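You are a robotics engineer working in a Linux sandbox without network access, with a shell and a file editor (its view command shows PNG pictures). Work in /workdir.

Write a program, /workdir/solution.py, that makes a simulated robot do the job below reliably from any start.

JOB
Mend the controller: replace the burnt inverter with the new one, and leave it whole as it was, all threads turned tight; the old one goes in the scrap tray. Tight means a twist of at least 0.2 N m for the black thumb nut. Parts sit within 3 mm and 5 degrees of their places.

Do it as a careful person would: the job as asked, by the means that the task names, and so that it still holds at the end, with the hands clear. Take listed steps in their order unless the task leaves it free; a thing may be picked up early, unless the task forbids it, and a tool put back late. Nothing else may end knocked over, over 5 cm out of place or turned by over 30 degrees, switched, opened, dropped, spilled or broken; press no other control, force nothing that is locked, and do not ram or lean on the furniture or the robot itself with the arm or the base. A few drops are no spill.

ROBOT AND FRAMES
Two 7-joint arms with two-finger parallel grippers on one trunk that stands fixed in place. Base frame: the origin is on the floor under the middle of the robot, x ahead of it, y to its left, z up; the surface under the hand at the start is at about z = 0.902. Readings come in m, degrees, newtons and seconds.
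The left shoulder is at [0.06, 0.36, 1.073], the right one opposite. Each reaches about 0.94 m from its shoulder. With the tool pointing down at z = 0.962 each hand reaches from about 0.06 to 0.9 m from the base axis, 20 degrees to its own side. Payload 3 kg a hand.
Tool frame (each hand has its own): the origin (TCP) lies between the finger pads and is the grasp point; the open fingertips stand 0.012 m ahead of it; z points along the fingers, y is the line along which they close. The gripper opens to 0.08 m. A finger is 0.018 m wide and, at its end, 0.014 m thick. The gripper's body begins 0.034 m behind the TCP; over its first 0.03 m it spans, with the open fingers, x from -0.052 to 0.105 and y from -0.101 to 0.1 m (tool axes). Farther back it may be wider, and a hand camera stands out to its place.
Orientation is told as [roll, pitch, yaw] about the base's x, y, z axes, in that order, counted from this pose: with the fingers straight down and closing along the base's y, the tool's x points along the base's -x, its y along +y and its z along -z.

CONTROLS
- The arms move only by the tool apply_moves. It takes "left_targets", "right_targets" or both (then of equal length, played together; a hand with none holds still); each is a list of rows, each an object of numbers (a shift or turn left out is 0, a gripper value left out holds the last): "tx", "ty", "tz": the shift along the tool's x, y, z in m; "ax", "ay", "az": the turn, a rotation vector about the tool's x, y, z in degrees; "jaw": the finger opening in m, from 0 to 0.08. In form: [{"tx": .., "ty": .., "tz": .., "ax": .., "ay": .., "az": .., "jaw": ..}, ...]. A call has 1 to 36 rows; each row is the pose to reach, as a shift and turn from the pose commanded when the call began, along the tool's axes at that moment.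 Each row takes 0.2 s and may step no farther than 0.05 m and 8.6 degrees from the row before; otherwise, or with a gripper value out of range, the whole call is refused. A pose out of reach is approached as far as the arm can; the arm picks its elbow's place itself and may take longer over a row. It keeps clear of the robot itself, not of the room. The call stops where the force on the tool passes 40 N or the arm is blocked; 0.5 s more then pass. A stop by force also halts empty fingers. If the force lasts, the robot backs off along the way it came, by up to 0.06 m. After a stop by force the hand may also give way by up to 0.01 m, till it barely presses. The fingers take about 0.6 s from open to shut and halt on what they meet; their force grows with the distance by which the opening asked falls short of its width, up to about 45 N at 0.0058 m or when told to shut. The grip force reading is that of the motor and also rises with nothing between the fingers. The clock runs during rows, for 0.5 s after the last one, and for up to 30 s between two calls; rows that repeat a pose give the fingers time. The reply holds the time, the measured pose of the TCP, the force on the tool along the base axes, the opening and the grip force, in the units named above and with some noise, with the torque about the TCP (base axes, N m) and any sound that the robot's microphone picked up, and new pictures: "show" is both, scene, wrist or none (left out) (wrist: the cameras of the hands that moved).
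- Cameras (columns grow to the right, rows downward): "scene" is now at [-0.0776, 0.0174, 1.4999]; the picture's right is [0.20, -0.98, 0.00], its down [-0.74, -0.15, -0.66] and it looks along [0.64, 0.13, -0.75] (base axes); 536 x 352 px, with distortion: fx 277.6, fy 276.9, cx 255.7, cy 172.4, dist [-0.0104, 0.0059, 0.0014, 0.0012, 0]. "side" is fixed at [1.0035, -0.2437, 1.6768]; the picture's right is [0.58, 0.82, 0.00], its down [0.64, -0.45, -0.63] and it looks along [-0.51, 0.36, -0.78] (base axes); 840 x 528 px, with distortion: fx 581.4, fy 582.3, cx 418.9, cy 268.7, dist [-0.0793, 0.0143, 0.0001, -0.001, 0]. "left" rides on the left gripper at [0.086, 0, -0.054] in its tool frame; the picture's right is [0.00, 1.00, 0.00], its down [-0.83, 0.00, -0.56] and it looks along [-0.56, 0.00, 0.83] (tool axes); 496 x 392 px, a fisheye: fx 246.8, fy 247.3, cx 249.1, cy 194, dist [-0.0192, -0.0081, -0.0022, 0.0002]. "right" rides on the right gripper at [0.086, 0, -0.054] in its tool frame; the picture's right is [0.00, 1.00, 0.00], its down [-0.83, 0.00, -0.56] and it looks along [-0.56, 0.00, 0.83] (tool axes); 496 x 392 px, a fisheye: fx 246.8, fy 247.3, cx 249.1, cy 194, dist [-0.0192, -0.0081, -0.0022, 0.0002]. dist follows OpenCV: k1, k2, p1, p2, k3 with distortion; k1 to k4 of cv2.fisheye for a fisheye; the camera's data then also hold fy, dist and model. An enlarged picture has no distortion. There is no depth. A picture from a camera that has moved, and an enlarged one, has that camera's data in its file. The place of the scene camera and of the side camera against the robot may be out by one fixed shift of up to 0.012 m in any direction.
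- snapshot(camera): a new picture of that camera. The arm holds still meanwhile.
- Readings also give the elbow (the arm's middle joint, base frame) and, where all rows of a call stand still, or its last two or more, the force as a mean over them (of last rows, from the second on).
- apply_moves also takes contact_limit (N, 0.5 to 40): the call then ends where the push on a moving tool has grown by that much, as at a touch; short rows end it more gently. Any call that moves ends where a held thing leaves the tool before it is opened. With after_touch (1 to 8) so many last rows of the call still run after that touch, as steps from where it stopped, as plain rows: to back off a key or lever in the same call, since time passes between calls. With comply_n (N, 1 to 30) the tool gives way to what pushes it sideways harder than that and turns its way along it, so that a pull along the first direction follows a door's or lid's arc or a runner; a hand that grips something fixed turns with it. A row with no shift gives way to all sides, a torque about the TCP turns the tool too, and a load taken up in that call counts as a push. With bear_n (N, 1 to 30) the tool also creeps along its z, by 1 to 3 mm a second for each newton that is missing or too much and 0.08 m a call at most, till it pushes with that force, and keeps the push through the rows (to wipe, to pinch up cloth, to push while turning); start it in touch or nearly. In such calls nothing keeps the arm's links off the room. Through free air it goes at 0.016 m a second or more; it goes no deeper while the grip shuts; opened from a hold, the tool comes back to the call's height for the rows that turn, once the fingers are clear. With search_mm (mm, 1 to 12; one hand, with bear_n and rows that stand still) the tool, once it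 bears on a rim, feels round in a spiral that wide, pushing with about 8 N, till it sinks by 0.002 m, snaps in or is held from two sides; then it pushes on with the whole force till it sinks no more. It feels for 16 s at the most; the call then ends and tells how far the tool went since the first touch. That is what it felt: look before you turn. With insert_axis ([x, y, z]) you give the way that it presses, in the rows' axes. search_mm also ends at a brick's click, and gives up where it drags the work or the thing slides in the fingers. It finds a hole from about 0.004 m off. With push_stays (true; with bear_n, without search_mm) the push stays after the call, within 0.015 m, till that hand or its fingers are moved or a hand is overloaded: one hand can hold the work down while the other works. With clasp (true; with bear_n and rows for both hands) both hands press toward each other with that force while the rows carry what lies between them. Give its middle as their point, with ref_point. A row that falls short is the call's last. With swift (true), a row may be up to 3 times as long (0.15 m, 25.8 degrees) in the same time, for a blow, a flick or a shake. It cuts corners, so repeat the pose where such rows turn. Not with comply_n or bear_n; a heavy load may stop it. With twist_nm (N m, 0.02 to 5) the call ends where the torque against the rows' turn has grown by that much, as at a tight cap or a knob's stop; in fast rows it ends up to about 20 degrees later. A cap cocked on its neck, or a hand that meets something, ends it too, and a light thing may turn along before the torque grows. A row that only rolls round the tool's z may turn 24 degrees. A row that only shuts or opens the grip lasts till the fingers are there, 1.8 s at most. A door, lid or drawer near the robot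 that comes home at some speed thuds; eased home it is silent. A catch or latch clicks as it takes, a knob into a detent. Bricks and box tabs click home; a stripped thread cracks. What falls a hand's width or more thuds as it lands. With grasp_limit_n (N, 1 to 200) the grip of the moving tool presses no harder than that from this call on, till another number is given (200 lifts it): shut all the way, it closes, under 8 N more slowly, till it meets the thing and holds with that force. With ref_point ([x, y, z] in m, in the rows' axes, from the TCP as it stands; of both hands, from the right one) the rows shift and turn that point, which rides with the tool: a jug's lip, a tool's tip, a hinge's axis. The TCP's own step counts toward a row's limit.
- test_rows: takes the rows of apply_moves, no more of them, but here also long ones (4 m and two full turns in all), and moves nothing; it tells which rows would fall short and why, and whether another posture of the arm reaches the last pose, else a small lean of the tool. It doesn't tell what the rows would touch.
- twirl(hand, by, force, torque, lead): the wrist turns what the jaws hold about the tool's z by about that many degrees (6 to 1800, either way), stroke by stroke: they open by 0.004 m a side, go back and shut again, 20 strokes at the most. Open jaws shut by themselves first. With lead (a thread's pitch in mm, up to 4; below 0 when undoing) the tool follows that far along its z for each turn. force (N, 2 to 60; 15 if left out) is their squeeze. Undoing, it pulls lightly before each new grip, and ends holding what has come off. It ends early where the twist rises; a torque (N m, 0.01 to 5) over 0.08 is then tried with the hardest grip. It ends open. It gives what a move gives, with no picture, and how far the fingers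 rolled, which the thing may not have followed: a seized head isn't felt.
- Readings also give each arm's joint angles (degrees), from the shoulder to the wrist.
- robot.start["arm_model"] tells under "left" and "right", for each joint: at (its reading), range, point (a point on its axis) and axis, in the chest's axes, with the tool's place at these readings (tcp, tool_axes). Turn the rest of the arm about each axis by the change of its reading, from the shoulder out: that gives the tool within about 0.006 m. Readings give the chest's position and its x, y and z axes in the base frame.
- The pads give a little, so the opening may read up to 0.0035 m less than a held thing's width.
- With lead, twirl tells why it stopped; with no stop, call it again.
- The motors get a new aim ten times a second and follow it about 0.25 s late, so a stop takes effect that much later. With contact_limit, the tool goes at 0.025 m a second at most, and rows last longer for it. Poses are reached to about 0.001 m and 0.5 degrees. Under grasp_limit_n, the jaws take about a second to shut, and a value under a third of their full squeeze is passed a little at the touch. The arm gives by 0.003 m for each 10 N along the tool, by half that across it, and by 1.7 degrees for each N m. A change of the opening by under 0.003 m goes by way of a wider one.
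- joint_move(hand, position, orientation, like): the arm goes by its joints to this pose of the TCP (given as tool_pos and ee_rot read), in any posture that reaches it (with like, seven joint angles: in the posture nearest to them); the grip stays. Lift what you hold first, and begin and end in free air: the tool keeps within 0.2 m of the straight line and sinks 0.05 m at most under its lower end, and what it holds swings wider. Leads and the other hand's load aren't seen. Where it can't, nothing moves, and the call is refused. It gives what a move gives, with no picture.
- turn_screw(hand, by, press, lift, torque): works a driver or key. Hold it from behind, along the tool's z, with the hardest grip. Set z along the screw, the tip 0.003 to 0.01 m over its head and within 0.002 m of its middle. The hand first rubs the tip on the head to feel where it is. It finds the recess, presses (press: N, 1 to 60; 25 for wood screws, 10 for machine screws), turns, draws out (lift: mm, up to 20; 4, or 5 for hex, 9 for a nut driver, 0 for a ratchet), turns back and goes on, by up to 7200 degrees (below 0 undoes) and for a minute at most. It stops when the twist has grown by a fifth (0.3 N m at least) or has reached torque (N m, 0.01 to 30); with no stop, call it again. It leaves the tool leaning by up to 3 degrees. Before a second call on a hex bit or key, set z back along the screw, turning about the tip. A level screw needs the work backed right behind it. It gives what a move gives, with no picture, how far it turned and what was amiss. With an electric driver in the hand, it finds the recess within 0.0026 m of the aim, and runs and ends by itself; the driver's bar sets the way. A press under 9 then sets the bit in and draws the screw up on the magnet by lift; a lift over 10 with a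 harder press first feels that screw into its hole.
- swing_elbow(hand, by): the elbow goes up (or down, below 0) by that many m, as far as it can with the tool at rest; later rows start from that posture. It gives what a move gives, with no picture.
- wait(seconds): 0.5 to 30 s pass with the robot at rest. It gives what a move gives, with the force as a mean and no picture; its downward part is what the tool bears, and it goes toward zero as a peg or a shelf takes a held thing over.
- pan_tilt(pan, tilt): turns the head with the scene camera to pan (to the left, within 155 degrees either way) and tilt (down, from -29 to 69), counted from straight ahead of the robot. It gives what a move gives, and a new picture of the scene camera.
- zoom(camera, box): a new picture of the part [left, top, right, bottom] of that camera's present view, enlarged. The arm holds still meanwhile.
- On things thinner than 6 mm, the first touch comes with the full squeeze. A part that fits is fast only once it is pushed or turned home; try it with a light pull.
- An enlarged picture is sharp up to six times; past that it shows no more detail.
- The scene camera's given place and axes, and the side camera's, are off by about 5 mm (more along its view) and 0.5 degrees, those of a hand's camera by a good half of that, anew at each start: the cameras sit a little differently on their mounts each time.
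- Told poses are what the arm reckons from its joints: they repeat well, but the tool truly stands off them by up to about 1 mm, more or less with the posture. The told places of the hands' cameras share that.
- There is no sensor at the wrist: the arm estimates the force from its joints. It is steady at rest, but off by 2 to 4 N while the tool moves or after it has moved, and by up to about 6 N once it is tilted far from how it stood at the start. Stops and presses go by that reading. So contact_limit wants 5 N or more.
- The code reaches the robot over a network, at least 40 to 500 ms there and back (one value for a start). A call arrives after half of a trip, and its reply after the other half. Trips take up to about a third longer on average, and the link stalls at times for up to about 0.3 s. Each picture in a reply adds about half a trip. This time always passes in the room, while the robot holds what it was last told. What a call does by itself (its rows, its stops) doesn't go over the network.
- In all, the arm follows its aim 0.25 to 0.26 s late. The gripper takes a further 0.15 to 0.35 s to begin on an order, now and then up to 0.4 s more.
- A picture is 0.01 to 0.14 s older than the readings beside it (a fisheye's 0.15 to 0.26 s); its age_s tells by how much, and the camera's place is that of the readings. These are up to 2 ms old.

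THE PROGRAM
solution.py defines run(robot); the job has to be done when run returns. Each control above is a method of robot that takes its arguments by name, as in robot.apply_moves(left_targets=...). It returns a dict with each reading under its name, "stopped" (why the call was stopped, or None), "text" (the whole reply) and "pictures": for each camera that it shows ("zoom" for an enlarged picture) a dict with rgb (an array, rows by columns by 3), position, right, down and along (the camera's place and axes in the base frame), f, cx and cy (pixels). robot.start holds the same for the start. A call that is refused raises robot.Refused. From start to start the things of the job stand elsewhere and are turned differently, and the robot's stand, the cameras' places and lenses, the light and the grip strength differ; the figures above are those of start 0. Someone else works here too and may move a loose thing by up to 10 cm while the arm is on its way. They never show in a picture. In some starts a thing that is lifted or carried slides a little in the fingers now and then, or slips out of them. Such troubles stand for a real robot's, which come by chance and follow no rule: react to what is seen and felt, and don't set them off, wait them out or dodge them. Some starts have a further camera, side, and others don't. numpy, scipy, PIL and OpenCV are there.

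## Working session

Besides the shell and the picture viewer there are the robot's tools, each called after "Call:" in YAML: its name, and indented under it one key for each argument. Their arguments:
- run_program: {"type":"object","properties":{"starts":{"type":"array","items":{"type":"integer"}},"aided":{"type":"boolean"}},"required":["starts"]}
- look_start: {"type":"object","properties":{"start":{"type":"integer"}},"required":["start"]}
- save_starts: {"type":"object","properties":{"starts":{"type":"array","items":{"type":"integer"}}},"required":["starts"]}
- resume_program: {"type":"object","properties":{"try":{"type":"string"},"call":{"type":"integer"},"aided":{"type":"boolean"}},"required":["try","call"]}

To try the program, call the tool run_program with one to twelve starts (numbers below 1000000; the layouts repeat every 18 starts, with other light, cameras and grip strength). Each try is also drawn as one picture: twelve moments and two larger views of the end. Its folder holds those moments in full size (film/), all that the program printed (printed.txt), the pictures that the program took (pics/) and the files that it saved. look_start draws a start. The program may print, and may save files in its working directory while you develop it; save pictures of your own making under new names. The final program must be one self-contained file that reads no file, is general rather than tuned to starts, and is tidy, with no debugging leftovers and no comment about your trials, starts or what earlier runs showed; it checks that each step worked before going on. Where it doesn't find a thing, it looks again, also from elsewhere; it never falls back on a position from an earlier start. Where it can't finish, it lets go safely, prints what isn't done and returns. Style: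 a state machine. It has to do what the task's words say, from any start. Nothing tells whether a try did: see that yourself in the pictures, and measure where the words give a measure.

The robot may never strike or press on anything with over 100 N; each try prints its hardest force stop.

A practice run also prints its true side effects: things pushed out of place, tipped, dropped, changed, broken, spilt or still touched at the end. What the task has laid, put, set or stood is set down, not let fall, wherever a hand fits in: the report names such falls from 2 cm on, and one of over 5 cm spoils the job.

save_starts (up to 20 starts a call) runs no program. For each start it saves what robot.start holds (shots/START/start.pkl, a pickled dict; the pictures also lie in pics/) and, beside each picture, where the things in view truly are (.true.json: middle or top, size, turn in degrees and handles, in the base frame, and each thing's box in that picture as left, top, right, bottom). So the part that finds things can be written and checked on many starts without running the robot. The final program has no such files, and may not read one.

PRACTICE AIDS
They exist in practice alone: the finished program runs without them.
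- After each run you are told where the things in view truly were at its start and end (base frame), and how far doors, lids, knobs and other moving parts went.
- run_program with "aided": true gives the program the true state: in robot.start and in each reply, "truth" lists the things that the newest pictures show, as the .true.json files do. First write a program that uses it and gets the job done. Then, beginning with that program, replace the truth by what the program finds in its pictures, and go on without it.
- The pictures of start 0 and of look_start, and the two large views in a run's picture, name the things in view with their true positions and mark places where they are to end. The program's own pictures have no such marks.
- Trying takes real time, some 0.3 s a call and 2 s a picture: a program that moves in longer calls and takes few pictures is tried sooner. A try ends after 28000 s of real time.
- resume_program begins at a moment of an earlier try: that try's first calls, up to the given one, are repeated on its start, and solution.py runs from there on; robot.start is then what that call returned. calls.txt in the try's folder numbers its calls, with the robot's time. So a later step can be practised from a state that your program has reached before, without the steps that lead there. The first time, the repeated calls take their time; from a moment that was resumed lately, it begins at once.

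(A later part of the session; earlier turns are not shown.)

```bash
cd /workdir && cat src/a_geom.py src/b1_shape.py src/b2_parts.py src/c1_see.py
```

```text
"""Replaces the burnt inverter of the motor controller.

The job is a state machine (class Job). Things are found in the hand cameras' pictures by
fitting simple solid models; hand poses are chosen by reach and by clearance.
Lengths are in metres, angles in degrees, and poses are 4 x 4 matrices.
"""
import collections
import contextlib
import functools
import itertools

import cv2
import numpy as np
from scipy import ndimage
from scipy.spatial.transform import Rotation

MM = 0.001
UP = np.array([0.0, 0.0, 1.0])


class Trouble(Exception):
    """A step did not work; the state machine looks again and retries."""


# ---------------------------------------------------------------- geometry

def pose(at=(0, 0, 0), turn=(0, 0, 0)):
    """Pose from a position and a rotation vector."""
    result = np.eye(4)
    result[:3, :3] = cv2.Rodrigues(np.radians(np.asarray(turn, float)))[0]
    result[:3, 3] = at
    return result


def level(at, yaw):
    return pose(at, (0, 0, yaw))


def inverse(frame):
    result = np.eye(4)
    result[:3, :3] = frame[:3, :3].T
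    result[:3, 3] = -frame[:3, 3] @ frame[:3, :3]
    return result


def place(frame, points):
    return np.asarray(points, float) @ frame[:3, :3].T + frame[:3, 3]


def shifted(frame, by):
    result = frame.copy()
    result[:3, 3] += by
    return result


def turn_of(frame):
    return Rotation.from_matrix(frame[:3, :3]).as_rotvec(degrees=True)


def heading(vector):
    return np.degrees(np.arctan2(vector[1], vector[0]))


def wrap(angle, period=360):
    return (angle + period / 2) % period - period / 2


def length(vector):
    return np.linalg.norm(vector, axis=-1)


def apart(one, other):
    """Level distance between two poses."""
    return length(one[:2, 3] - other[:2, 3])


def angle_between(one, other):
    return np.degrees(np.arccos(np.clip((np.sum(one[:3, :3] * other[:3, :3]) - 1) / 2, -1, 1)))


HALF_TURN = pose(turn=(0, 0, 180))
FINGERS_DOWN = pose(turn=(0, 180, 0))


def tool_pose(at, yaw, lean=0):
    """Fingers down, camera looking toward yaw; a positive lean raises the camera's side."""
    return level(at, yaw) @ pose(turn=(0, lean, 0)) @ FINGERS_DOWN


def tilt_and_yaw(frame):
    """Splits a turn into a yaw followed by a tilt about a level axis."""
    axis = np.cross(UP, frame[:3, 2])
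    tilt = axis / max(length(axis), 1e-9) * np.degrees(np.arctan2(length(axis), frame[2, 2]))
    return tilt, heading((pose(turn=-tilt) @ frame)[:3, 0])


# ---------------------------------------------------------------- solid models

class Prism:
    """A convex upright prism, given in millimetres."""

    def __init__(self, outline, low, high, colour=None, edges=True, smooth=False):
        outline, low, high = np.array(outline) * MM, low * MM, high * MM
        self.colour = colour
        rings = [np.column_stack([outline, np.full(len(outline), z)]) for z in (low, high)]
        self.corners = np.vstack(rings)
        sides = np.cross(np.roll(rings[0], -1, axis=0) - rings[0], UP)
        self.normals = np.vstack([sides / length(sides)[:, None], UP, -UP])
        self.offsets = (self.corners @ self.normals.T).max(axis=0)
        self.lines = loop(rings[0]) + loop(rings[1]) + ([] if smooth else list(zip(*rings))) if edges else []
        ends = zip(self.corners.min(axis=0), self.corners.max(axis=0))
        grid = np.array(list(itertools.product(
            *(np.linspace(a, b, int((b - a) / (5 * MM)) + 3) for a, b in ends))))
        depth = self.distance(grid)
        self.skin = np.vstack([self.corners, grid[(depth < 1e-6) & (depth > -2 * MM)]])

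    def distance(self, points):
        return (points @ self.normals.T - self.offsets).max(axis=-1)

    def hides(self, eye, points, grown):
        room = self.offsets + grown - self.normals @ eye
        rate = (points - eye) @ self.normals.T + 1e-12
        enter = np.where(rate < 0, room / rate, 0).max(axis=-1)
        leave = np.where(rate > 0, room / rate, np.inf).min(axis=-1)
        return (0 < enter) & (enter < np.minimum(leave, 1))


def loop(points):
    return list(zip(points, np.roll(points, -1, axis=0)))


def oblong(size_x, size_y, x=0, y=0):
    return np.array([(1, 1), (-1, 1), (-1, -1), (1, -1)]) * (size_x / 2, size_y / 2) + (x, y)


def disc(diameter, x=0, sides=16):
    angles = 2 * np.pi * np.arange(sides) / sides
    return diameter / 2 * np.column_stack([np.cos(angles), np.sin(angles)]) + (x, 0)


def drawn(outline, z):
    """The lines of an outline that is painted on, or cut into, a level face."""
    return loop(np.column_stack([outline, np.full(len(outline), z)]) * MM)


class Shape:
    """Prisms, and points spread along their edges and along further lines."""

    def __init__(self, prisms, lines=(), spacing=2):
        self.prisms = prisms
        self.corners = np.vstack([prism.corners for prism in prisms])
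        self.skin = np.vstack([prism.skin for prism in prisms])
        points, tangents = [], []
        for start, end in itertools.chain(lines, *(prism.lines for prism in prisms)):
            count = max(1, round(length(end - start) / (spacing * MM)))
            points += [start + (end - start) * (step + 0.5) / count for step in range(count)]
            tangents += [(end - start) / length(end - start)] * count
        self.points, self.tangents = np.array(points), np.array(tangents)

    def distance(self, frame, points):
        points = place(inverse(frame), points)
        return np.min([prism.distance(points) for prism in self.prisms], axis=0)

    def hides(self, frame, eye, points, grown):
        eye, points = place(inverse(frame), eye), place(inverse(frame), points)
        return np.any([prism.hides(eye, points, grown) for prism in self.prisms], axis=0)


# ---------------------------------------------------------------- the parts and the hand

Grip = collections.namedtuple("Grip", "frame width cost")
UPRIGHT, UPSIDE_DOWN = [(0, 0, 0)], [(180, 0, 0)]
ON_X_FACE, ON_Y_FACE = [(0, 90, 0), (0, -90, 0)], [(90, 0, 0), (-90, 0, 0)]


def grips(width, height, backs, leans, yaws=(0, 180), cost=0.0):
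    """Tool poses on a part that aim at a point of its axis from some way back (mm)."""
    return [Grip(tool_pose(UP * height * MM, yaw, lean) @ pose(-UP * back * MM), width * MM,
                 cost + abs(lean) / 60 + abs(back - backs[0]) / 5)
            for back, lean, yaw in itertools.product(backs, leans, yaws)]


class Kind(Shape):
    """A kind of thing: its shape, its telling colour, the ways it can lie and be gripped."""

    def __init__(self, colour, prisms, lines=(), spacing=2, rests=UPRIGHT, holds=(), likeness=0.25):
        super().__init__(prisms, lines, spacing)
        self.colour, self.grips, self.likeness = colour, holds, likeness
        self.rests = [pose(turn=turn) for turn in rests]
        self.radius = length(self.corners).max()

    def hang(self, frame):
        """How far the lowest corner lies under the origin."""
        return -(self.corners @ frame[2, :3]).min()

    def resting(self, rest, on, yaw):
        return level(on + UP * self.hang(rest), yaw) @ rest


def module_kind(body, top):
    fins = [np.array([(x, 5.16 * fin + face, 3), (x, 5.16 * fin + face, 18)]) * MM
            for x in (-8, 8) for fin in np.arange(-2.5, 3) for face in (-0.77, 0.77)]
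    return Kind(body, [Prism(oblong(6.3, 28.1), -19.9, -12.2, "brown"),
                       Prism(oblong(4, 26), -21, -19.9, edges=False),
                       Prism(oblong(15.8, 37.5), -12.2, 1.5, body),
                       Prism(oblong(16, 37.6), 1.5, 20.9, top)], fins,
                rests=UPRIGHT + ON_X_FACE + ON_Y_FACE + UPSIDE_DOWN,
                holds=grips(38, 11, (8, 12), range(-130, 131, 10))
                + grips(38, -5, (8,), (135, 180, -135), cost=1)
                + grips(16, 6, (14, 18), range(-135, 136, 15), yaws=(90, -90), cost=3))


STUD_X, STUD_TOP, SOCKET_X = 60, 96, 20
MODULE, BURNT = module_kind("green", None), module_kind("brown", "brown")
NUT = Kind("black", [Prism(disc(26, sides=12), -7, 7, "black", smooth=True)],
           drawn(disc(8.7), 7) + drawn(disc(8.7), -7), spacing=1.2, rests=UPRIGHT + ON_X_FACE[:1],
           holds=grips(25, 0, (8, 12), (0, 15, -15, 30, -30, 45, -45, 60, -60), yaws=range(0, 360, 30)))
COVER = Kind("blue", [Prism(oblong(154, 58), -27, 27, "blue")],
             [line for x in range(-28, 29, 7) for line in drawn(oblong(2.4, 36, x), 27.2)]
             + drawn(disc(11, STUD_X), 27) + drawn(disc(11, -STUD_X), 27), spacing=4,
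             holds=grips(58, 21, (0,), (0, 7, -7, 14, -14)))
STUD = Kind("black", [Prism(disc(6), -2, 0, edges=False)], drawn(disc(6, sides=32), 0))
BASE = Kind("green", [Prism(oblong(170, 84), 0, 24, edges=False), Prism(oblong(100, 48), 24, 25.6, "green")]
            + [prism for end in (1, -1) for prism in (
                Prism(oblong(16, 40, end * SOCKET_X), 25.6, 35),
                Prism(disc(10, end * 41), 25.6, 41, edges=False),
                Prism(disc(8, end * STUD_X), 24, STUD_TOP, edges=False))],
            drawn(oblong(170, 84), 24)
            + [line for end in (1, -1) for line in drawn(disc(6, end * STUD_X), STUD_TOP)
               + drawn(oblong(8.6, 30.6, end * SOCKET_X), 35)], spacing=3)
TRAY = Kind("red", [Prism(oblong(120, 100), -17, -13, "red", edges=False)]
            + [Prism(wall, -13, 18, "red", edges=False) for end in (1, -1)
               for wall in (oblong(5, 110, x=end * 62.5), oblong(130, 5, y=end * 52.5))],
            drawn(oblong(130, 110), 18), spacing=4, likeness=0.15)
HOLDER = Kind("black", [Prism(oblong(60, 70), -7, 7, "black")], spacing=3)


@functools.lru_cache(maxsize=None)
def hand_shape(opening):
    """The gripper with its camera, in tool axes, for an opening in whole millimetres."""
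    blocks = [(oblong(38, 204), -50, -34), (oblong(56, 210), -108, -50), (oblong(28, 36, -41), -84, -46),
              (oblong(36, 36, 96), -86, -50), (oblong(70, 30, 60), -105, -75),
              (disc(92), -260, -108), (oblong(50, 56, 0, 68), -150, -108)]
    for side in (1, -1):
        blocks += [(oblong(20, thick, 0, side * (opening / 2 + out)), low, high)
                   for thick, out, low, high in ((13, 6.5, -7, 11), (13, 13, -15, -7), (18, 20, -34, -15))]
    return Shape([Prism(*block, edges=False) for block in blocks])


def finger_shape(opening):
    """The edges of both fingertips that face the hand's camera."""
    lines = np.array([[(10.5, 8.1, -6.2), (10.4, 8.1, 7.0)], [(10.6, 12.8, -6.0), (10.6, 12.7, 7.2)],
                      [(9.8, 1.0, 9.0), (9.8, 12.5, 9.0)], [(9.9, 6.7, -6.7), (-7.2, 6.6, -6.8)],
                      [(-6.3, 1.0, -6.4), (-6.3, 6.0, -6.5)]]) * MM + (0, opening / 2, 0)
    return Shape(hand_shape(0).prisms[:1], [*lines, *lines * (1, -1, 1)], spacing=1)


# ---------------------------------------------------------------- pictures

def camera_frame(picture):
    frame = np.eye(4)
    frame[:3] = np.column_stack([picture[key] for key in ("right", "down", "along", "position")])
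    return frame


class View:
    """A picture, its camera, the mat's colour in it, and the (shape, pose) pairs in the way."""

    def __init__(self, picture, frame, blockers=(), mat=None):
        self.frame, self.eye, self.blockers, self.mat = frame, frame[:3, 3], blockers, mat
        self.rgb = np.float32(picture["rgb"])
        self.size = np.array(self.rgb.shape[1::-1])
        self.focal = np.array([picture["f"], picture.get("fy", picture["f"])])
        self.centre = np.array([picture["cx"], picture["cy"]])
        self.fisheye = picture["dist"] if picture.get("model") == "fisheye" else None
        smooth = cv2.GaussianBlur(np.sqrt(self.rgb + 4), (0, 0), 1.4 if self.fisheye is None else 0.7)
        self.slopes = [cv2.Sobel(smooth, cv2.CV_32F, *order) for order in ((1, 0), (0, 1))]

    def colours(self):
        """A mask for each colour. Colours are judged against the mat's, which takes out the cast."""
        smooth = cv2.GaussianBlur(self.rgb, (0, 0), 2 if self.fisheye is None else 0.8)
        red, green, blue = np.log((smooth + 4) / (self.mat + 4)).transpose(2, 0, 1)
        red, blue = red - green, blue - green
        masks = {"mat": (np.hypot(red, blue) < 0.16) & (red - blue < 0.12) & (abs(green + 0.2) < 0.65),
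                 "black": (np.hypot(red - 0.15, blue + 0.08) < 0.14) & (red - blue > 0.1) & (green < 0.1),
                 "blue": (blue > 0.16) & (red < 0.1),
                 "red": (red > 0.55) & (blue > -0.35),
                 "green": (red < -0.15) & (blue < -0.2),
                 "brown": (red > 0.28) & (blue < -0.35 * red)}
        return {name: np.float32(mask) for name, mask in masks.items()}

    def coloured(self, colour, points):
        return sample(self.colours[colour], self.project(points))

    def project(self, points):
        """Pixels of points; those outside the lens' field land far off the picture."""
        local = place(inverse(self.frame), points)
        aside = length(local[..., :2]) + 1e-12
        angle = np.arctan2(aside, local[..., 2])
        if self.fisheye is None:
            radius = np.tan(angle)
        else:
            radius = angle * np.polyval([*self.fisheye[::-1], 1], angle ** 2)
        radius = np.where(angle < 1.05, radius, 10)
        return local[..., :2] * (radius / aside)[..., None] * self.focal + self.centre

    def shows(self, points, margin=-0.3 * MM):
        pixels = self.project(points)
        shown = ((pixels > 2) & (pixels < self.size - 3)).all(axis=-1)
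        for shape, frame in self.blockers:
            shown[shown] = ~shape.hides(frame, self.eye, points[shown], margin)
        return shown

    def edges(self, shape, frame):
        """The shape's edge points in sight, and the edges' normals in the picture."""
        points = place(frame, shape.points)
        keep = self.shows(points) & ~shape.hides(frame, self.eye, points, -0.15 * MM)
        along = self.project(place(frame, shape.points + MM * shape.tangents)) - self.project(points)
        normals = along[:, ::-1] * (1, -1) / (length(along)[:, None] + 1e-9)
        return shape.points[keep], normals[keep]

    def edge_profiles(self, pixels, normals, reach):
        """Strength (0 to 1) of the edges that cross each normal, pixel by pixel."""
        spots = pixels[:, None] + np.arange(-reach, reach + 1)[:, None] * normals[:, None]
        slope_x, slope_y = (sample(slope, spots) for slope in self.slopes)
        x, y = normals.T[:, :, None, None]
        across, along = length(slope_x * x + slope_y * y), length(slope_x * y - slope_y * x)
        peak = across >= ndimage.maximum_filter1d(across, 3, axis=1)
        strength = np.maximum(across - 1.5 * along - 0.15, 0) * peak
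        return strength / (strength + 0.6)


def sample(image, pixels):
    if pixels.ndim == 2:
        return sample(image, pixels[None])[0]
    return cv2.remap(image, np.float32(pixels), None, cv2.INTER_LINEAR)


def nudged(frame, change):
    """Shifts and turns a pose about its own origin, along the base's axes."""
    result = pose(turn=change[3:]) @ frame
    result[:3, 3] = frame[:3, 3] + change[:3]
    return result


class EdgeProbe:
    """A shape's edge points in one view, and how well the picture supports them when offset."""

    def __init__(self, shape, frame, view, spread):
        points, self.normals = view.edges(shape, frame)
        self.view, self.pixels, self.count = view, view.project(place(frame, points)), len(points)
        moved = [view.project(place(nudged(frame, change), points)) for change in np.diag(spread) / 100]
        self.rates = 100 * ((moved - self.pixels) * self.normals).sum(axis=-1)
        self.table = None

    def tabulate(self, basis):
        sway = np.minimum(length((basis @ self.rates).T), 80)
        width = max(1.0, np.median(sway) / 6)
        peaks = self.view.edge_profiles(self.pixels, self.normals, int(2.5 * sway.max() + 3 * width))
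        bell = -0.5 * (np.arange(-int(3 * width), int(3 * width) + 1) / width) ** 2
        self.table = np.exp(ndimage.grey_dilation(np.log(peaks + 1e-4), structure=bell[None]))

    def support(self, changes):
        span = self.table.shape[1]
        spot = np.clip(np.float32(changes @ self.rates) + span // 2, 0, span - 1.01)
        index, part = spot.astype(int) + np.arange(self.count) * span, spot % 1
        return (self.table.take(index) * (1 - part) + self.table.take(index + 1) * part).sum(axis=-1)


def fit_edges(shape, guess, views, spread, stages=(1, 0.25, 0.08, 0.025)):
    """The pose near a guess where the shape's edges match the pictures, and the share that do.

    The spread tells how far off the guess may be: three shifts in mm, three turns in degrees.
    Each stage is a random search, narrower than the last in what the pictures can tell apart.
    """
    spread = np.multiply(spread, [MM, MM, MM, 1, 1, 1])
    dice = np.random.default_rng(0)
    found, match = np.zeros(6), 0.0
    for stage in stages:
        probes = [EdgeProbe(shape, nudged(guess, found * spread), view, spread) for view in views]
        probes = [probe for probe in probes if probe.count > 15]
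        if not probes:
            return guess, 0.0
        count = sum(probe.count for probe in probes)
        rates = np.hstack([probe.rates / np.mean(length(probe.rates.T)) for probe in probes])
        effects, ways = np.linalg.eigh(rates @ rates.T / count)
        basis = (ways * stage / np.sqrt(np.maximum(effects, stage ** 2))).T * (spread > 0)
        for probe in probes:
            probe.tabulate(basis)
        best = np.zeros((1, 6))
        for scatter in (1, 0.5, 0.3, 0.15, 0.08):
            parents = best[dice.integers(len(best), size=500)]
            tries = np.vstack([best, parents + scatter * dice.normal(size=parents.shape) @ basis])
            shares = sum(probe.support(tries) for probe in probes) / count
            order = np.argsort(0.004 * length(found + tries) ** 2 - shares)
            best, match = tries[order[:25]], shares[order[0]]
        found = found + best[0]
    return nudged(guess, found * spread), match


def likeness(kind, frame, match, views):
    """The share of matching edges, less if the faces lack their colours."""
    shares = [0.5]
    for view, prism in itertools.product(views, kind.prisms):
        points = place(frame, prism.skin)
        points = points[view.shows(points) & ~kind.hides(frame, view.eye, points, -0.15 * MM)]
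        if prism.colour and len(points):
            inward = 0.15 * (place(frame, prism.corners.mean(axis=0)) - points)
            shares.extend(view.coloured(prism.colour, points + inward))
    return match * min(1.0, 0.2 + 1.6 * np.mean(shares))


def best_fit(kind, guesses, views, spread):
    """The best pose that any of the guesses leads to, and its likeness."""
    def ranked(starts, **effort):
        fits = [fit_edges(kind, start, views, spread, **effort) for start in starts]
        fits = [(frame, likeness(kind, frame, match, views)) for frame, match in fits]
        return sorted(fits, key=lambda fit: -fit[1])

    if len(guesses) > 4:
        guesses = [frame for frame, _ in ranked(guesses, stages=(1, 0.25))[:4]]
    return ranked(guesses)[0]


def label_patch(view, module):
    """The lettering on a module's top, seen square on."""
    x, y = np.mgrid[-5:5:51j, -16.5:16.5:166j]
    points = place(module, np.dstack([x, y, np.full_like(x, 21)]) * MM)
    return sample(view.rgb, view.project(points)).mean(axis=-1)


def reads_same_way(patch, other):
    same, opposite = (cv2.matchTemplate(patch, np.ascontiguousarray(turned[8:-8, 6:-6]), cv2.TM_CCOEFF_NORMED).max()
                      for turned in (other, other[::-1, ::-1]))
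    return same >= opposite
```

```bash
cd /workdir && cat src/c2_bench.py src/d_arm.py
```

```text
# ---------------------------------------------------------------- the bench

class Thing:
    """A thing lies loose, sits in a seat of its carrier, or has no known pose."""

    def __init__(self, name, kind, carrier=None, seat=None):
        self.name, self.kind, self.carrier, self.seat = name, kind, carrier, seat
        self.seated, self.loose_pose = False, None

    @property
    def home(self):
        return None if self.seat is None or self.carrier.pose is None else self.carrier.pose @ self.seat

    @property
    def pose(self):
        return self.home if self.seated else self.loose_pose

    @pose.setter
    def pose(self, frame):
        if self.seated:
            self.carrier.pose = None if frame is None else frame @ inverse(self.seat)
        else:
            self.loose_pose = frame

    @property
    def at(self):
        return self.pose[:3, 3]

    def unseat(self):
        self.loose_pose, self.seated = self.pose, False


class Bench:
    """What is known of the bench: where the things are, where it is bare, and other clutter."""

    HEIGHT = 0.902
    CELL = 5 * MM

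    def __init__(self, things):
        self.things = things
        x, y = np.mgrid[0.35:1.1:self.CELL, -0.6:0.6:self.CELL]
        self.grid = np.dstack([x, y, np.full_like(x, self.HEIGHT)])
        self.bare = self.top = np.zeros(x.shape, bool)
        self.clutter = np.zeros((0, 3))

    def solids(self, but=()):
        return [(thing.kind, thing.pose) for thing in self.things
                if thing.pose is not None and thing not in but]

    def look_up(self, layer, points):
        cells = np.rint((points - self.grid[0, 0])[..., :2] / self.CELL).astype(int)
        return layer[tuple(np.moveaxis(np.clip(cells, 0, np.subtract(layer.shape, 1)), -1, 0))]

    def mat_colour(self, view):
        """The commonest colour of the surface under a camera."""
        under = self.grid[length((self.grid - view.eye - view.frame[:3, 2] * 0.4)[..., :2]) < 0.2]
        colours = sample(view.rgb, view.project(under[view.shows(under, 5 * MM)]))
        tint = np.log(colours[:, 2] + 4) - np.log(colours[:, 0] + 4)
        low, high = np.percentile(tint, (45, 75))
        return np.median(colours[(tint >= low) & (tint <= high)], axis=0)

    def chart(self, views):
        """Maps the bare mat. Clutter is what stands before no mat and is no known thing."""
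        shown = [view.shows(self.grid, 4 * MM) for view in views]
        mats = [seen & (sample(cv2.erode(view.colours["mat"], np.ones((3, 3))), view.project(self.grid)) > 0.5)
                for view, seen in zip(views, shown)]
        patches, _ = ndimage.label(ndimage.binary_opening(np.any(mats, axis=0), iterations=2))
        top = np.zeros(patches.shape, np.uint8)
        if patches.any():
            largest = np.argwhere(patches == np.bincount(patches[patches > 0]).argmax())
            cv2.fillConvexPoly(top, cv2.convexHull(np.int32(largest[:, ::-1])), 1)
        self.top = top > 0
        self.bare = self.top & (ndimage.uniform_filter(np.float32(np.any(mats, axis=0)), 3) > 0.7)
        odd = []
        for view, seen, mat in zip(views, shown, mats):
            cells = seen & ~mat & ndimage.binary_erosion(self.top, iterations=3)
            for kind, frame in self.solids():
                cells[cells] = ~kind.hides(frame, view.eye, self.grid[cells], 10 * MM)
            odd.append(ndimage.binary_opening(cells, np.ones((2, 2))))
        clutter = []
        for rise in np.arange(5, 90, 10) * MM:
            points = self.grid[self.top] + UP * rise
            behind = [view.eye + (points - view.eye) / (1 - rise / (view.eye[2] - self.HEIGHT)) for view in views]
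            empty = np.any([self.look_up(*pair) for pair in zip(mats, behind)], axis=0)
            votes = np.sum([self.look_up(*pair) for pair in zip(odd, behind)], axis=0)
            clutter.append(points[~empty & (votes > len(views) / 2)])
        self.clutter = np.vstack(clutter)

    def relief(self, but=()):
        """The grid's points, raised onto the known things."""
        points = self.grid.copy()
        for kind, frame in self.solids(but):
            skin = place(frame, kind.skin)
            cells = self.look_up(np.arange(self.top.size).reshape(self.top.shape), skin)
            np.maximum.at(points.reshape(-1, 3)[:, 2], cells, skin[:, 2])
        return points

    def sightings(self, thing, views, count):
        """The likeliest points for a thing to lie on, judged by patches of its colour and size."""
        ground = self.relief(but=[thing])
        points = ground + UP * min(thing.kind.radius / 2, 25 * MM)
        size = 0.45 * thing.kind.radius / self.CELL
        votes, sights = 0, 0
        for view in views:
            seen = view.shows(points, 4 * MM) & self.top
            for kind, frame in self.solids(but=[thing]):
                seen[seen] = ~kind.hides(frame, view.eye, points[seen], 0)
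            votes, sights = votes + seen * view.coloured(thing.kind.colour, points), sights + seen
        share = votes / np.maximum(sights, 2)
        merit = ndimage.gaussian_filter(share, size) - ndimage.gaussian_filter(share, 2.5 * size)
        peaks = (merit == ndimage.maximum_filter(merit, int(2 * size) + 3)) & (merit > 0.03) & self.top
        return ground[peaks][np.argsort(-merit[peaks])[:count]]

    def leaves_room(self, tool, opening, but=(), beside=()):
        """Whether a hand at this pose clears the bench, what is on it, and further solids."""
        hand = hand_shape(round(opening / MM))
        lowest = place(tool, hand.corners)[:, 2].min()
        if lowest < self.HEIGHT + 2 * MM:
            return False
        clouds = [(place(frame, shape.skin), 3 * MM) for shape, frame in self.solids(but)]
        clouds += [(place(frame, shape.skin), 12 * MM) for shape, frame in beside] + [(self.clutter, 3 * MM)]
        for points, gap in clouds:
            points = points[(points[:, 2] > lowest - gap) & (length(points - tool[:3, 3]) < 0.28)]
            if len(points) and hand.distance(tool, points).min() < gap:
                return False
        return True

    def free_places(self, thing, rests, near, shun=None):
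        """Yields, spot by spot and the best first, the poses in which a thing could be set down."""
        free = self.bare & (self.relief(but=[thing])[..., 2] <= self.HEIGHT)
        room, inland = (ndimage.distance_transform_edt(np.pad(layer, 1))[1:-1, 1:-1] * self.CELL
                        for layer in (free, self.top))
        cost = (length((self.grid - near)[..., :2]) + 8 * np.maximum(0, 0.06 - room)
                + 4 * np.maximum(0, 0.09 - inland))
        if shun is not None:
            cost += 5 * np.maximum(0, 0.09 + thing.kind.radius - length((self.grid - shun)[..., :2]))
        usable = (room > 30 * MM)[::4, ::4]
        for spot in self.grid[::4, ::4][usable][np.argsort(cost[::4, ::4][usable])]:
            poses = [thing.kind.resting(rest, spot, yaw) for rest in rests for yaw in range(0, 360, 30)]
            yield [frame for frame in poses
                   if self.look_up(room, place(frame, thing.kind.skin)).min() >= 20 * MM]


# ---------------------------------------------------------------- the arms

FULL_GRIP = 200
STILL = np.zeros(6)


def row(step, **jaw):
    return dict(zip(("tx", "ty", "tz", "ax", "ay", "az"), map(float, step)), **jaw)


class Link:
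    """The robot, with its latest readings."""

    def __init__(self, robot):
        self.robot, self.readings = robot, dict(robot.start)

    def call(self, control, **arguments):
        try:
            reply = getattr(self.robot, control)(**arguments)
        except self.robot.Refused as refusal:
            raise Trouble(f"{control} was refused: {refusal}") from refusal
        self.readings.update(reply)
        return reply


class Arm:
    STRETCH = 0.705        # shoulder to wrist, with the elbow still a little bent
    WRIST_BACK = 0.207     # the wrist lies this far behind the TCP ...
    WRIST_ASIDE = 0.088    # ... and this far off the tool's axis
    ROLL = 150             # usable roll to each side of the last joint's middle
    GIVE = np.array([0.15, 0.15, 0.3]) * MM             # for each newton, along the tool's axes
    FREE_AIR = Bench.HEIGHT + (STUD_TOP + 14) * MM      # hands and loads travel above this

    def __init__(self, link, name):
        self.link, self.name = link, name
        self.side = 1 if name == "left" else -1
        model, picture = link.readings["arm_model"][name], link.readings["pictures"][name]
        self.shoulder = np.add(link.readings["chest position"], model["point"][0])
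        self.roll_middle = np.mean(model["range"][6])
        self.easy_posture = [float(angle) for angle in model["at"]]
        self.parking = tool_pose((0.48, self.side * 0.36, Bench.HEIGHT + 0.32), -45 * self.side)
        self.lens = View(picture, inverse(self.pose) @ camera_frame(picture))
        self.mount, self.mount_match, self.mat = self.lens.frame, 0.0, None
        self.load = self.load_pose = self.load_width = None

    # readings

    def read(self, what):
        return np.array(self.link.readings[f"{self.name}_{what}"], float)

    @property
    def pose(self):
        turn = Rotation.from_euler("xyz", self.read("ee_rot"), degrees=True)
        return pose(self.read("tool_pos"), turn.as_rotvec(degrees=True)) @ FINGERS_DOWN

    @property
    def width(self):
        return float(self.read("width"))

    def solids(self, tool):
        """The hand and its load with the tool at a pose."""
        load = [(self.load.kind, tool @ self.load_pose)] if self.load else []
        return [(hand_shape(round(self.width / MM)), tool), *load]

    def wrench(self, seconds=0.8):
        """The mean force and torque at rest."""
        self.link.call("wait", seconds=seconds)
        return self.read("wrist_force"), self.read("moment")

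    # reach

    def wrist(self, tool):
        return tool[:3, 3] - self.WRIST_BACK * tool[:3, 2] - self.shoulder

    def stretch(self, tool):
        wrist = self.wrist(tool)
        along = wrist @ tool[:3, 2]
        return np.hypot(length(wrist - along * tool[:3, 2]) - self.WRIST_ASIDE, along)

    def roll(self, tool):
        """The tool's roll from the middle of its range, counted like a yaw, with the elbow up."""
        wrist = self.wrist(tool)
        forearm = np.array([*wrist[:2] / length(wrist[:2]), -0.2]) @ tool[:3, :3]
        return wrap(heading(-forearm) - self.side * self.roll_middle)

    def middle_yaw(self, at):
        return heading(at - self.shoulder) + self.side * self.roll_middle

    def raised(self, tool, hang=0.0):
        """The pose straight above, where the hand and a load hanging so far under the TCP are free."""
        hang = max(hang, -(hand_shape(80).corners @ tool[2, :3]).min())
        return shifted(tool, UP * max(0.0, self.FREE_AIR + hang - tool[2, 3]))

    def strain(self, tool, hang=0.0):
        """How awkward a pose is, together with the lift from it; infinite if it is out of reach."""
        lean = np.degrees(np.arccos(np.clip(-tool[2, 2], -1, 1)))
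        if lean > 65:
            return np.inf
        stretch, roll = self.stretch(self.raised(tool, hang)), abs(self.roll(tool))
        if not 0.33 < stretch < self.STRETCH or roll > self.ROLL:
            return np.inf
        return lean / 40 + 15 * max(0.0, stretch - 0.65) + 0.6 * (roll / self.ROLL) ** 4

    # moves

    def play(self, rows, **options):
        """Plays rows and tells whether they ended at a touch."""
        stopped = self.link.call("apply_moves", **{f"{self.name}_targets": rows}, **options)["stopped"]
        if self.load and self.width < self.load_width - 6 * MM:
            name, self.load = self.load.name, None
            raise Trouble(f"the {name} slipped out of the fingers")
        if stopped and "contact_limit" not in options:
            raise Trouble(stopped)
        return bool(stopped)

    def jaws(self, width, force=FULL_GRIP):
        self.play([row(STILL, jaw=float(min(width, 0.08)))], grasp_limit_n=force)

    def path(self, goals, step):
        """Poses, a row apart, through the goals; the roll goes the way that the joint allows."""
        start = self.pose
        roll = self.side * (self.read("joint angles")[6] - self.roll_middle)
        for goal in goals:
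            (tilt0, yaw0), (tilt1, yaw1) = (tilt_and_yaw(end @ FINGERS_DOWN) for end in (start, goal))
            sweep = self.roll(goal) - roll + heading(self.wrist(goal)) - heading(self.wrist(start))
            sweep += wrap(yaw1 - yaw0 - sweep)
            if abs(wrap(sweep)) < 20 and apart(start, goal) < 0.03:
                sweep = wrap(sweep)
            else:
                roll = self.roll(goal)
            shift = goal[:3, 3] - start[:3, 3]
            count = int(max(length(shift) / step, np.hypot(sweep, length(tilt1 - tilt0)) / 6.5)) + 1
            for part in np.arange(1, count + 1) / count:
                yield (pose(start[:3, 3] + part * shift, tilt0 + part * (tilt1 - tilt0))
                       @ tool_pose((0, 0, 0), yaw0 + part * sweep))
            start = goal

    def move(self, *goals, step=0.03, touch=None):
        """Moves through the goals. With touch (N), tells whether the tool met something."""
        options = {"contact_limit": touch} if touch else {}
        todo = [*self.path(goals, step), goals[-1], goals[-1]]
        while todo:
            origin, rows = inverse(self.pose), []
            while todo and len(rows) < 36 and angle_between(self.pose, todo[0]) < 175:
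                change = origin @ todo.pop(0)
                rows.append(row([*change[:3, 3], *turn_of(change)]))
            if self.play(rows, **options):
                return True
        return False

    def settle(self, goal, within=0.4 * MM):
        for _ in range(3):
            if length((self.pose - goal)[:3, 3]) > within or angle_between(self.pose, goal) > 0.5:
                self.move(goal)

    def hang(self, tool):
        if not self.load:
            return 0.0
        frame = tool @ self.load_pose
        return tool[2, 3] - frame[2, 3] + self.load.kind.hang(frame)

    def rise(self):
        goal = self.raised(self.pose, self.hang(self.pose))
        if goal[2, 3] - self.pose[2, 3] > 3 * MM:
            self.move(goal, step=0.012)

    def travel(self, tool):
        """Goes through the free air to the pose above this one."""
        self.rise()
        goal = self.raised(tool, self.hang(tool))
        way = [self.raised(between, self.hang(between)) for between in self.path([goal], 0.028)]
        self.move(*way)
        if length((self.pose - goal)[:3, 3]) > 6 * MM or angle_between(self.pose, goal) > 4:
            raise Trouble(f"the {self.name} arm falls short of its goal")

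    def lower(self, *goals):
        if self.move(*goals, step=5 * MM, touch=7):
            raise Trouble(f"the {self.name} hand met something on its way down")

    def press(self, newtons, unloaded):
        """Bears straight down on what the fingers hold; gives the shift that this took."""
        total = np.zeros(3)
        for _ in range(3):
            missing = newtons * UP - (self.wrench()[0] - unloaded)
            if length(missing) < 3.5 or length(total) > 10 * MM:
                break
            shift = -self.GIVE * (missing @ self.pose[:3, :3])
            self.play([row([*shift * part, 0, 0, 0]) for part in (0.33, 0.67, 1)])
            total += self.pose[:3, :3] @ shift
        return total

    def ease_off(self, shift):
        self.play([row([*-shift @ self.pose[:3, :3] * part, 0, 0, 0]) for part in (0.5, 1)])

    def seize(self, thing, grip):
        self.jaws(0)
        if abs(self.width + MM - grip.width) > 3 * MM:
            raise Trouble(f"the fingers did not close on the {thing.name}")
        self.load, self.load_pose, self.load_width = thing, inverse(grip.frame), self.width
        thing.unseat()
        thing.pose = None

    def let_go(self):
        """Opens a little and draws the fingers out."""
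        if self.load:
            self.load.pose, self.load = self.pose @ self.load_pose, None
        self.jaws(self.width + 12 * MM)
        back = self.pose @ pose((0, 0, -20 * MM))
        self.move(back, self.raised(back), step=0.012)

    def park(self):
        """Goes out of the other arm's way, and takes the easy posture again."""
        if apart(self.pose, self.parking) < 0.01:
            return
        self.rise()
        self.move(self.parking, step=0.045)
        if abs(self.read("joint angles")[2] - self.easy_posture[2]) > 20:
            with contextlib.suppress(Trouble):
                self.link.call("joint_move", hand=self.name, position=self.read("tool_pos").tolist(),
                               orientation=self.read("ee_rot").tolist(), like=self.easy_posture)

    # the hand's camera

    def snapshot(self):
        picture = self.link.call("snapshot", camera=self.name)["pictures"][self.name]
        return View(picture, self.pose @ self.mount, self.solids(self.pose), self.mat)

    def enlarged(self, centre, radius):
        """An enlarged picture of a ball given in tool axes, or None if it is out of the picture."""
        pixel, size = self.lens.project(centre), self.lens.size
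        if not self.lens.shows(centre):
            return None
        half = np.clip(self.lens.focal[0] * radius / length(centre - self.lens.eye), 35, 150)
        pixel = np.clip(pixel, half, size - half)
        box = [int(side) for side in (*pixel - half, *pixel + half)]
        return self.link.call("zoom", camera=self.name, box=box)["pictures"]["zoom"]

    def zoom(self, centre, radius, blockers):
        """A list with an enlarged view of a ball, empty if that is out of the picture."""
        picture = self.enlarged(place(inverse(self.pose), centre), radius)
        blockers = self.solids(self.pose) + blockers
        return [View(picture, self.pose @ self.mount, blockers, self.mat)] if picture else []

    def calibrate(self):
        """Finds how the camera sits on the hand from where it sees the open fingertips."""
        if self.mount_match > 0.65:
            return
        tips = [np.array([0, side * (self.width / 2 + 7 * MM), 0]) for side in (1, -1)]
        views = [View(self.enlarged(tip, 20 * MM), self.lens.frame) for tip in tips]
        error, match = fit_edges(finger_shape(self.width), np.eye(4), views, (2.8, 2.8, 2.8, 0.12, 0.12, 0.12))
        if match > self.mount_match:
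            self.mount, self.mount_match = inverse(error) @ self.lens.frame, match

    def measure_load(self):
        """Finds how the load sits in the fingers now."""
        kind = self.load.kind
        picture = self.enlarged(np.array([max(0.0, kind.radius - 0.05), 0, 5 * MM]), kind.radius + 6 * MM)
        views = [View(picture, self.mount, self.solids(np.eye(4))[:1], self.mat)]
        swing = np.degrees(MM / kind.radius)
        spread = (2, 0.4, 2, 0.5, 1.5 * swing, 8 if kind is NUT else 0.5)
        slides = [pose((x * MM, 0, z * MM), (0, turn * swing, 0)) @ self.load_pose
                  for x, z, turn in ((0, 0, 0), (0, 5, 0), (4, 2, 0), (-4, 2, 0), (0, 2, 5), (0, 2, -5))]
        frame, alike = best_fit(kind, slides, views, spread)
        if alike < kind.likeness:
            raise Trouble(f"the {self.load.name} is not seen in the fingers as it should be")
        self.load_pose = frame
```

```bash
cd /workdir && cat src/e_work.py
```

```text
# ---------------------------------------------------------------- finding and moving things

Plan = collections.namedtuple("Plan", "cost arm grip goal")
PLAY = 17 * MM      # the fingers come down this much wider than the thing


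def opening_for(grip):
    return min(0.08, grip.width + PLAY)


class Planner:
    """Chooses the arm and the grip with which one thing gets from pose to pose."""

    def __init__(self, bench, thing, choices):
        self.bench, self.thing, self.choices, self.checked = bench, thing, list(choices), {}

    def strain(self, arm, grip, frame):
        tool = frame @ grip.frame
        return arm.strain(tool, tool[2, 3] - frame[2, 3] + self.thing.kind.hang(frame))

    def has_room(self, grip, frame):
        key = (id(grip), frame.tobytes())
        if key not in self.checked:
            self.checked[key] = self.bench.leaves_room(frame @ grip.frame, opening_for(grip), [self.thing])
        return self.checked[key]

    def holds(self, frame):
        """The ways to hold the thing at a pose, the easiest first."""
        plans = [Plan(grip.cost + self.strain(arm, grip, frame), arm, grip, frame) for arm, grip in self.choices]
        return sorted((plan for plan in plans if plan.cost < np.inf and self.has_room(plan.grip, frame)),
                      key=lambda plan: plan.cost)

    def carry(self, holds, goals):
        """The easiest of the holds that also works at one of the goals, or None."""
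        plans = [Plan(cost + self.strain(arm, grip, goal) + angle_between(start, goal) / 300, arm, grip, goal)
                 for cost, arm, grip, start in holds for goal in goals]
        plans = sorted((plan for plan in plans if plan.cost < np.inf), key=lambda plan: plan.cost)
        return next((plan for plan in plans if self.has_room(plan.grip, plan.goal)), None)

    def detour(self, holds, goals):
        """A plan that sets the thing down where a better grip can be had, or None."""
        kind, near = self.thing.kind, np.array([0.62, self.thing.at[1] / 2, 0])
        last_holds = [plan for goal in goals for plan in self.holds(goal)[:12]]
        for poses in itertools.islice(self.bench.free_places(self.thing, kind.rests[:1], near), 60):
            legs = [(self.carry(holds, [stop]), stop) for stop in poses]
            legs = [(first, self.carry(last_holds, [stop])) for first, stop in legs if first]
            plans = [first._replace(cost=first.cost + second.cost) for first, second in legs if second]
            if plans:
                return min(plans, key=lambda plan: plan.cost)
        rests = [rest for rest in kind.rests if rest[2, 2] > self.thing.pose[2, 2] + 0.5] or kind.rests
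        return self.aside(holds, rests, near) or self.aside(holds, kind.rests, near)

    def aside(self, holds, rests, near, shun=None):
        places = itertools.islice(self.bench.free_places(self.thing, rests, near, shun), 250)
        return next(filter(None, (self.carry(holds, poses) for poses in places)), None)


class Worker:
    """Looks for things, takes them and sets them down."""

    LOOKOUTS = [((0.76, 0.21, 0.30), -125, 15), ((0.56, 0.26, 0.32), -80, 10),      # for the left hand
                ((0.70, 0.17, 0.22), -90, 5), ((0.58, 0.20, 0.22), -10, 25), ((0.80, 0.20, 0.22), -170, 30)]

    def __init__(self, robot, things):
        link = Link(robot)
        self.arms = [Arm(link, "left"), Arm(link, "right")]
        self.bench = Bench(things)
        self.lettering = None

    def other(self, arm):
        return self.arms[arm is self.arms[0]]

    def survey(self, needed, also=()):
        """Charts the bench from above, and finds the things anew, from more places if need be."""
        views, missing = [], {thing: thing.pose for thing in (*needed, *also)}
        for (x, y, z), yaw, lean in self.LOOKOUTS:
            for arm in self.arms:
                if arm.width < 0.075:
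                    arm.jaws(0.08)
                arm.travel(tool_pose((x, arm.side * y, Bench.HEIGHT + z), arm.side * yaw, lean))
                arm.calibrate()
                views.append(arm.snapshot())
                arm.mat = views[-1].mat = self.bench.mat_colour(views[-1])
            if len(views) > 2:
                self.bench.chart(views)
                for thing in missing:
                    thing.pose = None
                missing = {thing: last for thing, last in missing.items() if not self.confirm(thing, last)}
                missing = {thing: last for thing, last in missing.items() if not self.find(thing, last, views)}
                if not set(missing) & set(needed):
                    break
        self.bench.chart(views)
        for thing in needed:
            if thing in missing:
                raise Trouble(f"the {thing.name} is not to be seen")

    def far_views(self, thing, centre):
        blockers = self.bench.solids(but=[thing])
        return [view for arm in self.arms for view in arm.zoom(centre, thing.kind.radius + 25 * MM, blockers)]

    def confirm(self, thing, last):
        """Looks whether a thing is still where it was; one that was lost may be back on its seat."""
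        guess = thing.home if last is None else last
        return guess is not None and self.refit(thing, [guess], self.far_views(thing, guess[:3, 3]), 5)

    def find(self, thing, last, views):
        kind = thing.kind
        for spot in self.bench.sightings(thing, views, 6):
            guesses = [kind.resting(rest, spot, yaw) for rest in kind.rests for yaw in range(0, 180, 20)]
            if self.refit(thing, guesses, self.far_views(thing, guesses[0][:3, 3]), 8):
                if last is not None and angle_between(thing.pose, last) > angle_between(thing.pose @ HALF_TURN, last):
                    thing.pose = thing.pose @ HALF_TURN
                return True
        return False

    def refit(self, thing, guesses, views, doubt):
        """Takes the thing's pose from the views if they show it within some mm of a guess."""
        kind = thing.kind
        swing = np.degrees(MM / kind.radius)
        frame, alike = best_fit(kind, guesses, views, (doubt, doubt, 2, 0, 0, min(12, doubt * swing)))
        if not thing.seated and kind.grips:
            tilted, more_alike = best_fit(kind, [frame], views, (3, 3, 5, 3 * swing, 3 * swing, 2 * swing))
            if more_alike > 1.25 * alike:
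                frame, alike = tilted, more_alike
        taken = any(shape is kind and length((other - frame)[:3, 3]) < 10 * MM
                    for shape, other in self.bench.solids(but=[thing]))
        if alike < kind.likeness or taken:
            return False
        thing.pose = frame
        return True

    def close_views(self, arm, tool, centre, radius, but):
        """Views of a ball from two places; the hand ends above the given pose."""
        hover = arm.raised(tool, arm.hang(tool) + 10 * MM)
        beside = self.other(arm).solids(self.other(arm).pose)
        asides = [shifted(hover, level((0, 0, 0), way)[:3, :3] @ (0.07, 0, 0.02)) for way in range(0, 360, 30)]
        asides.sort(key=lambda aside: length(((aside @ arm.mount)[:3, 3] - centre)[:2]))
        asides = (aside for aside in asides
                  if arm.strain(aside) < np.inf and self.bench.leaves_room(aside, arm.width, beside=beside))
        views = []
        for stop in (*itertools.islice(asides, 1), hover):
            arm.travel(stop)
            views += arm.zoom(centre, radius, self.bench.solids(but))
        return views

    def locate(self, arm, thing, tool):
        """Measures a thing's pose closely; the hand ends above the given pose."""
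        views = self.close_views(arm, tool, thing.at, thing.kind.radius + 10 * MM, [thing])
        if not self.refit(thing, [thing.pose], views, 3):
            raise Trouble(f"the {thing.name} is not where it was")
        if thing.kind is MODULE and not thing.seated and thing.pose[2, 2] > 0.7:
            if not reads_same_way(label_patch(views[0], thing.pose), self.lettering):
                thing.pose = thing.pose @ HALF_TURN
        return views

    def reach_round(self, arm, tool, opening):
        """Brings the open fingers from above to a grasp pose."""
        if abs(arm.width - opening) > 3 * MM:
            arm.jaws(opening)
        before = tool @ pose((0, 0, -20 * MM))
        arm.travel(before)
        arm.lower(before, tool)
        arm.settle(tool)

    def take(self, thing, goals=None):
        """Picks a thing up in a grip that suits one of the goals, regripping it on the bench if need be."""
        looked_with = None
        for _ in range(10):
            planner = Planner(self.bench, thing, itertools.product(self.arms, thing.kind.grips))
            holds = planner.holds(thing.pose)
            direct = planner.carry(holds, goals or [thing.pose])
            plan = direct or holds and planner.detour(holds, goals)
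            if not plan:
                break
            arm, tool = plan.arm, thing.pose @ plan.grip.frame
            if arm is not looked_with:
                self.other(arm).park()
                self.locate(arm, thing, tool)
                looked_with = arm
                continue
            self.reach_round(arm, tool, opening_for(plan.grip))
            arm.seize(thing, plan.grip)
            arm.rise()
            if direct:
                return arm, plan.goal
            self.set_down(arm, plan.goal)
            looked_with = None
        raise Trouble(f"the {thing.name} cannot be gripped as it must be")

    def set_down(self, arm, goal):
        arm.travel(goal @ inverse(arm.load_pose))
        with contextlib.suppress(Trouble):
            arm.measure_load()
        tool = goal @ inverse(arm.load_pose)
        arm.lower(shifted(tool, UP * 7 * MM))
        arm.move(shifted(tool, -UP * 4 * MM), step=MM, touch=5)
        arm.let_go()

    def put_aside(self, arm, shun=None):
        """Sets the load down on a bare spot, upright if the grip allows."""
        thing, frame = arm.load, arm.pose @ arm.load_pose
        holds = [Plan(0, arm, Grip(inverse(arm.load_pose), arm.width, 0), frame)]
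        planner = Planner(self.bench, thing, [])
        near = frame[:3, 3] + 0.15 * (arm.shoulder - frame[:3, 3])
        plan = (planner.aside(holds, thing.kind.rests[:1], near, shun)
                or planner.aside(holds, thing.kind.rests, near, shun))
        if not plan:
            raise Trouble(f"there is no room to set the {thing.name} down")
        self.set_down(arm, plan.goal)
        self.locate(arm, thing, arm.pose)
```

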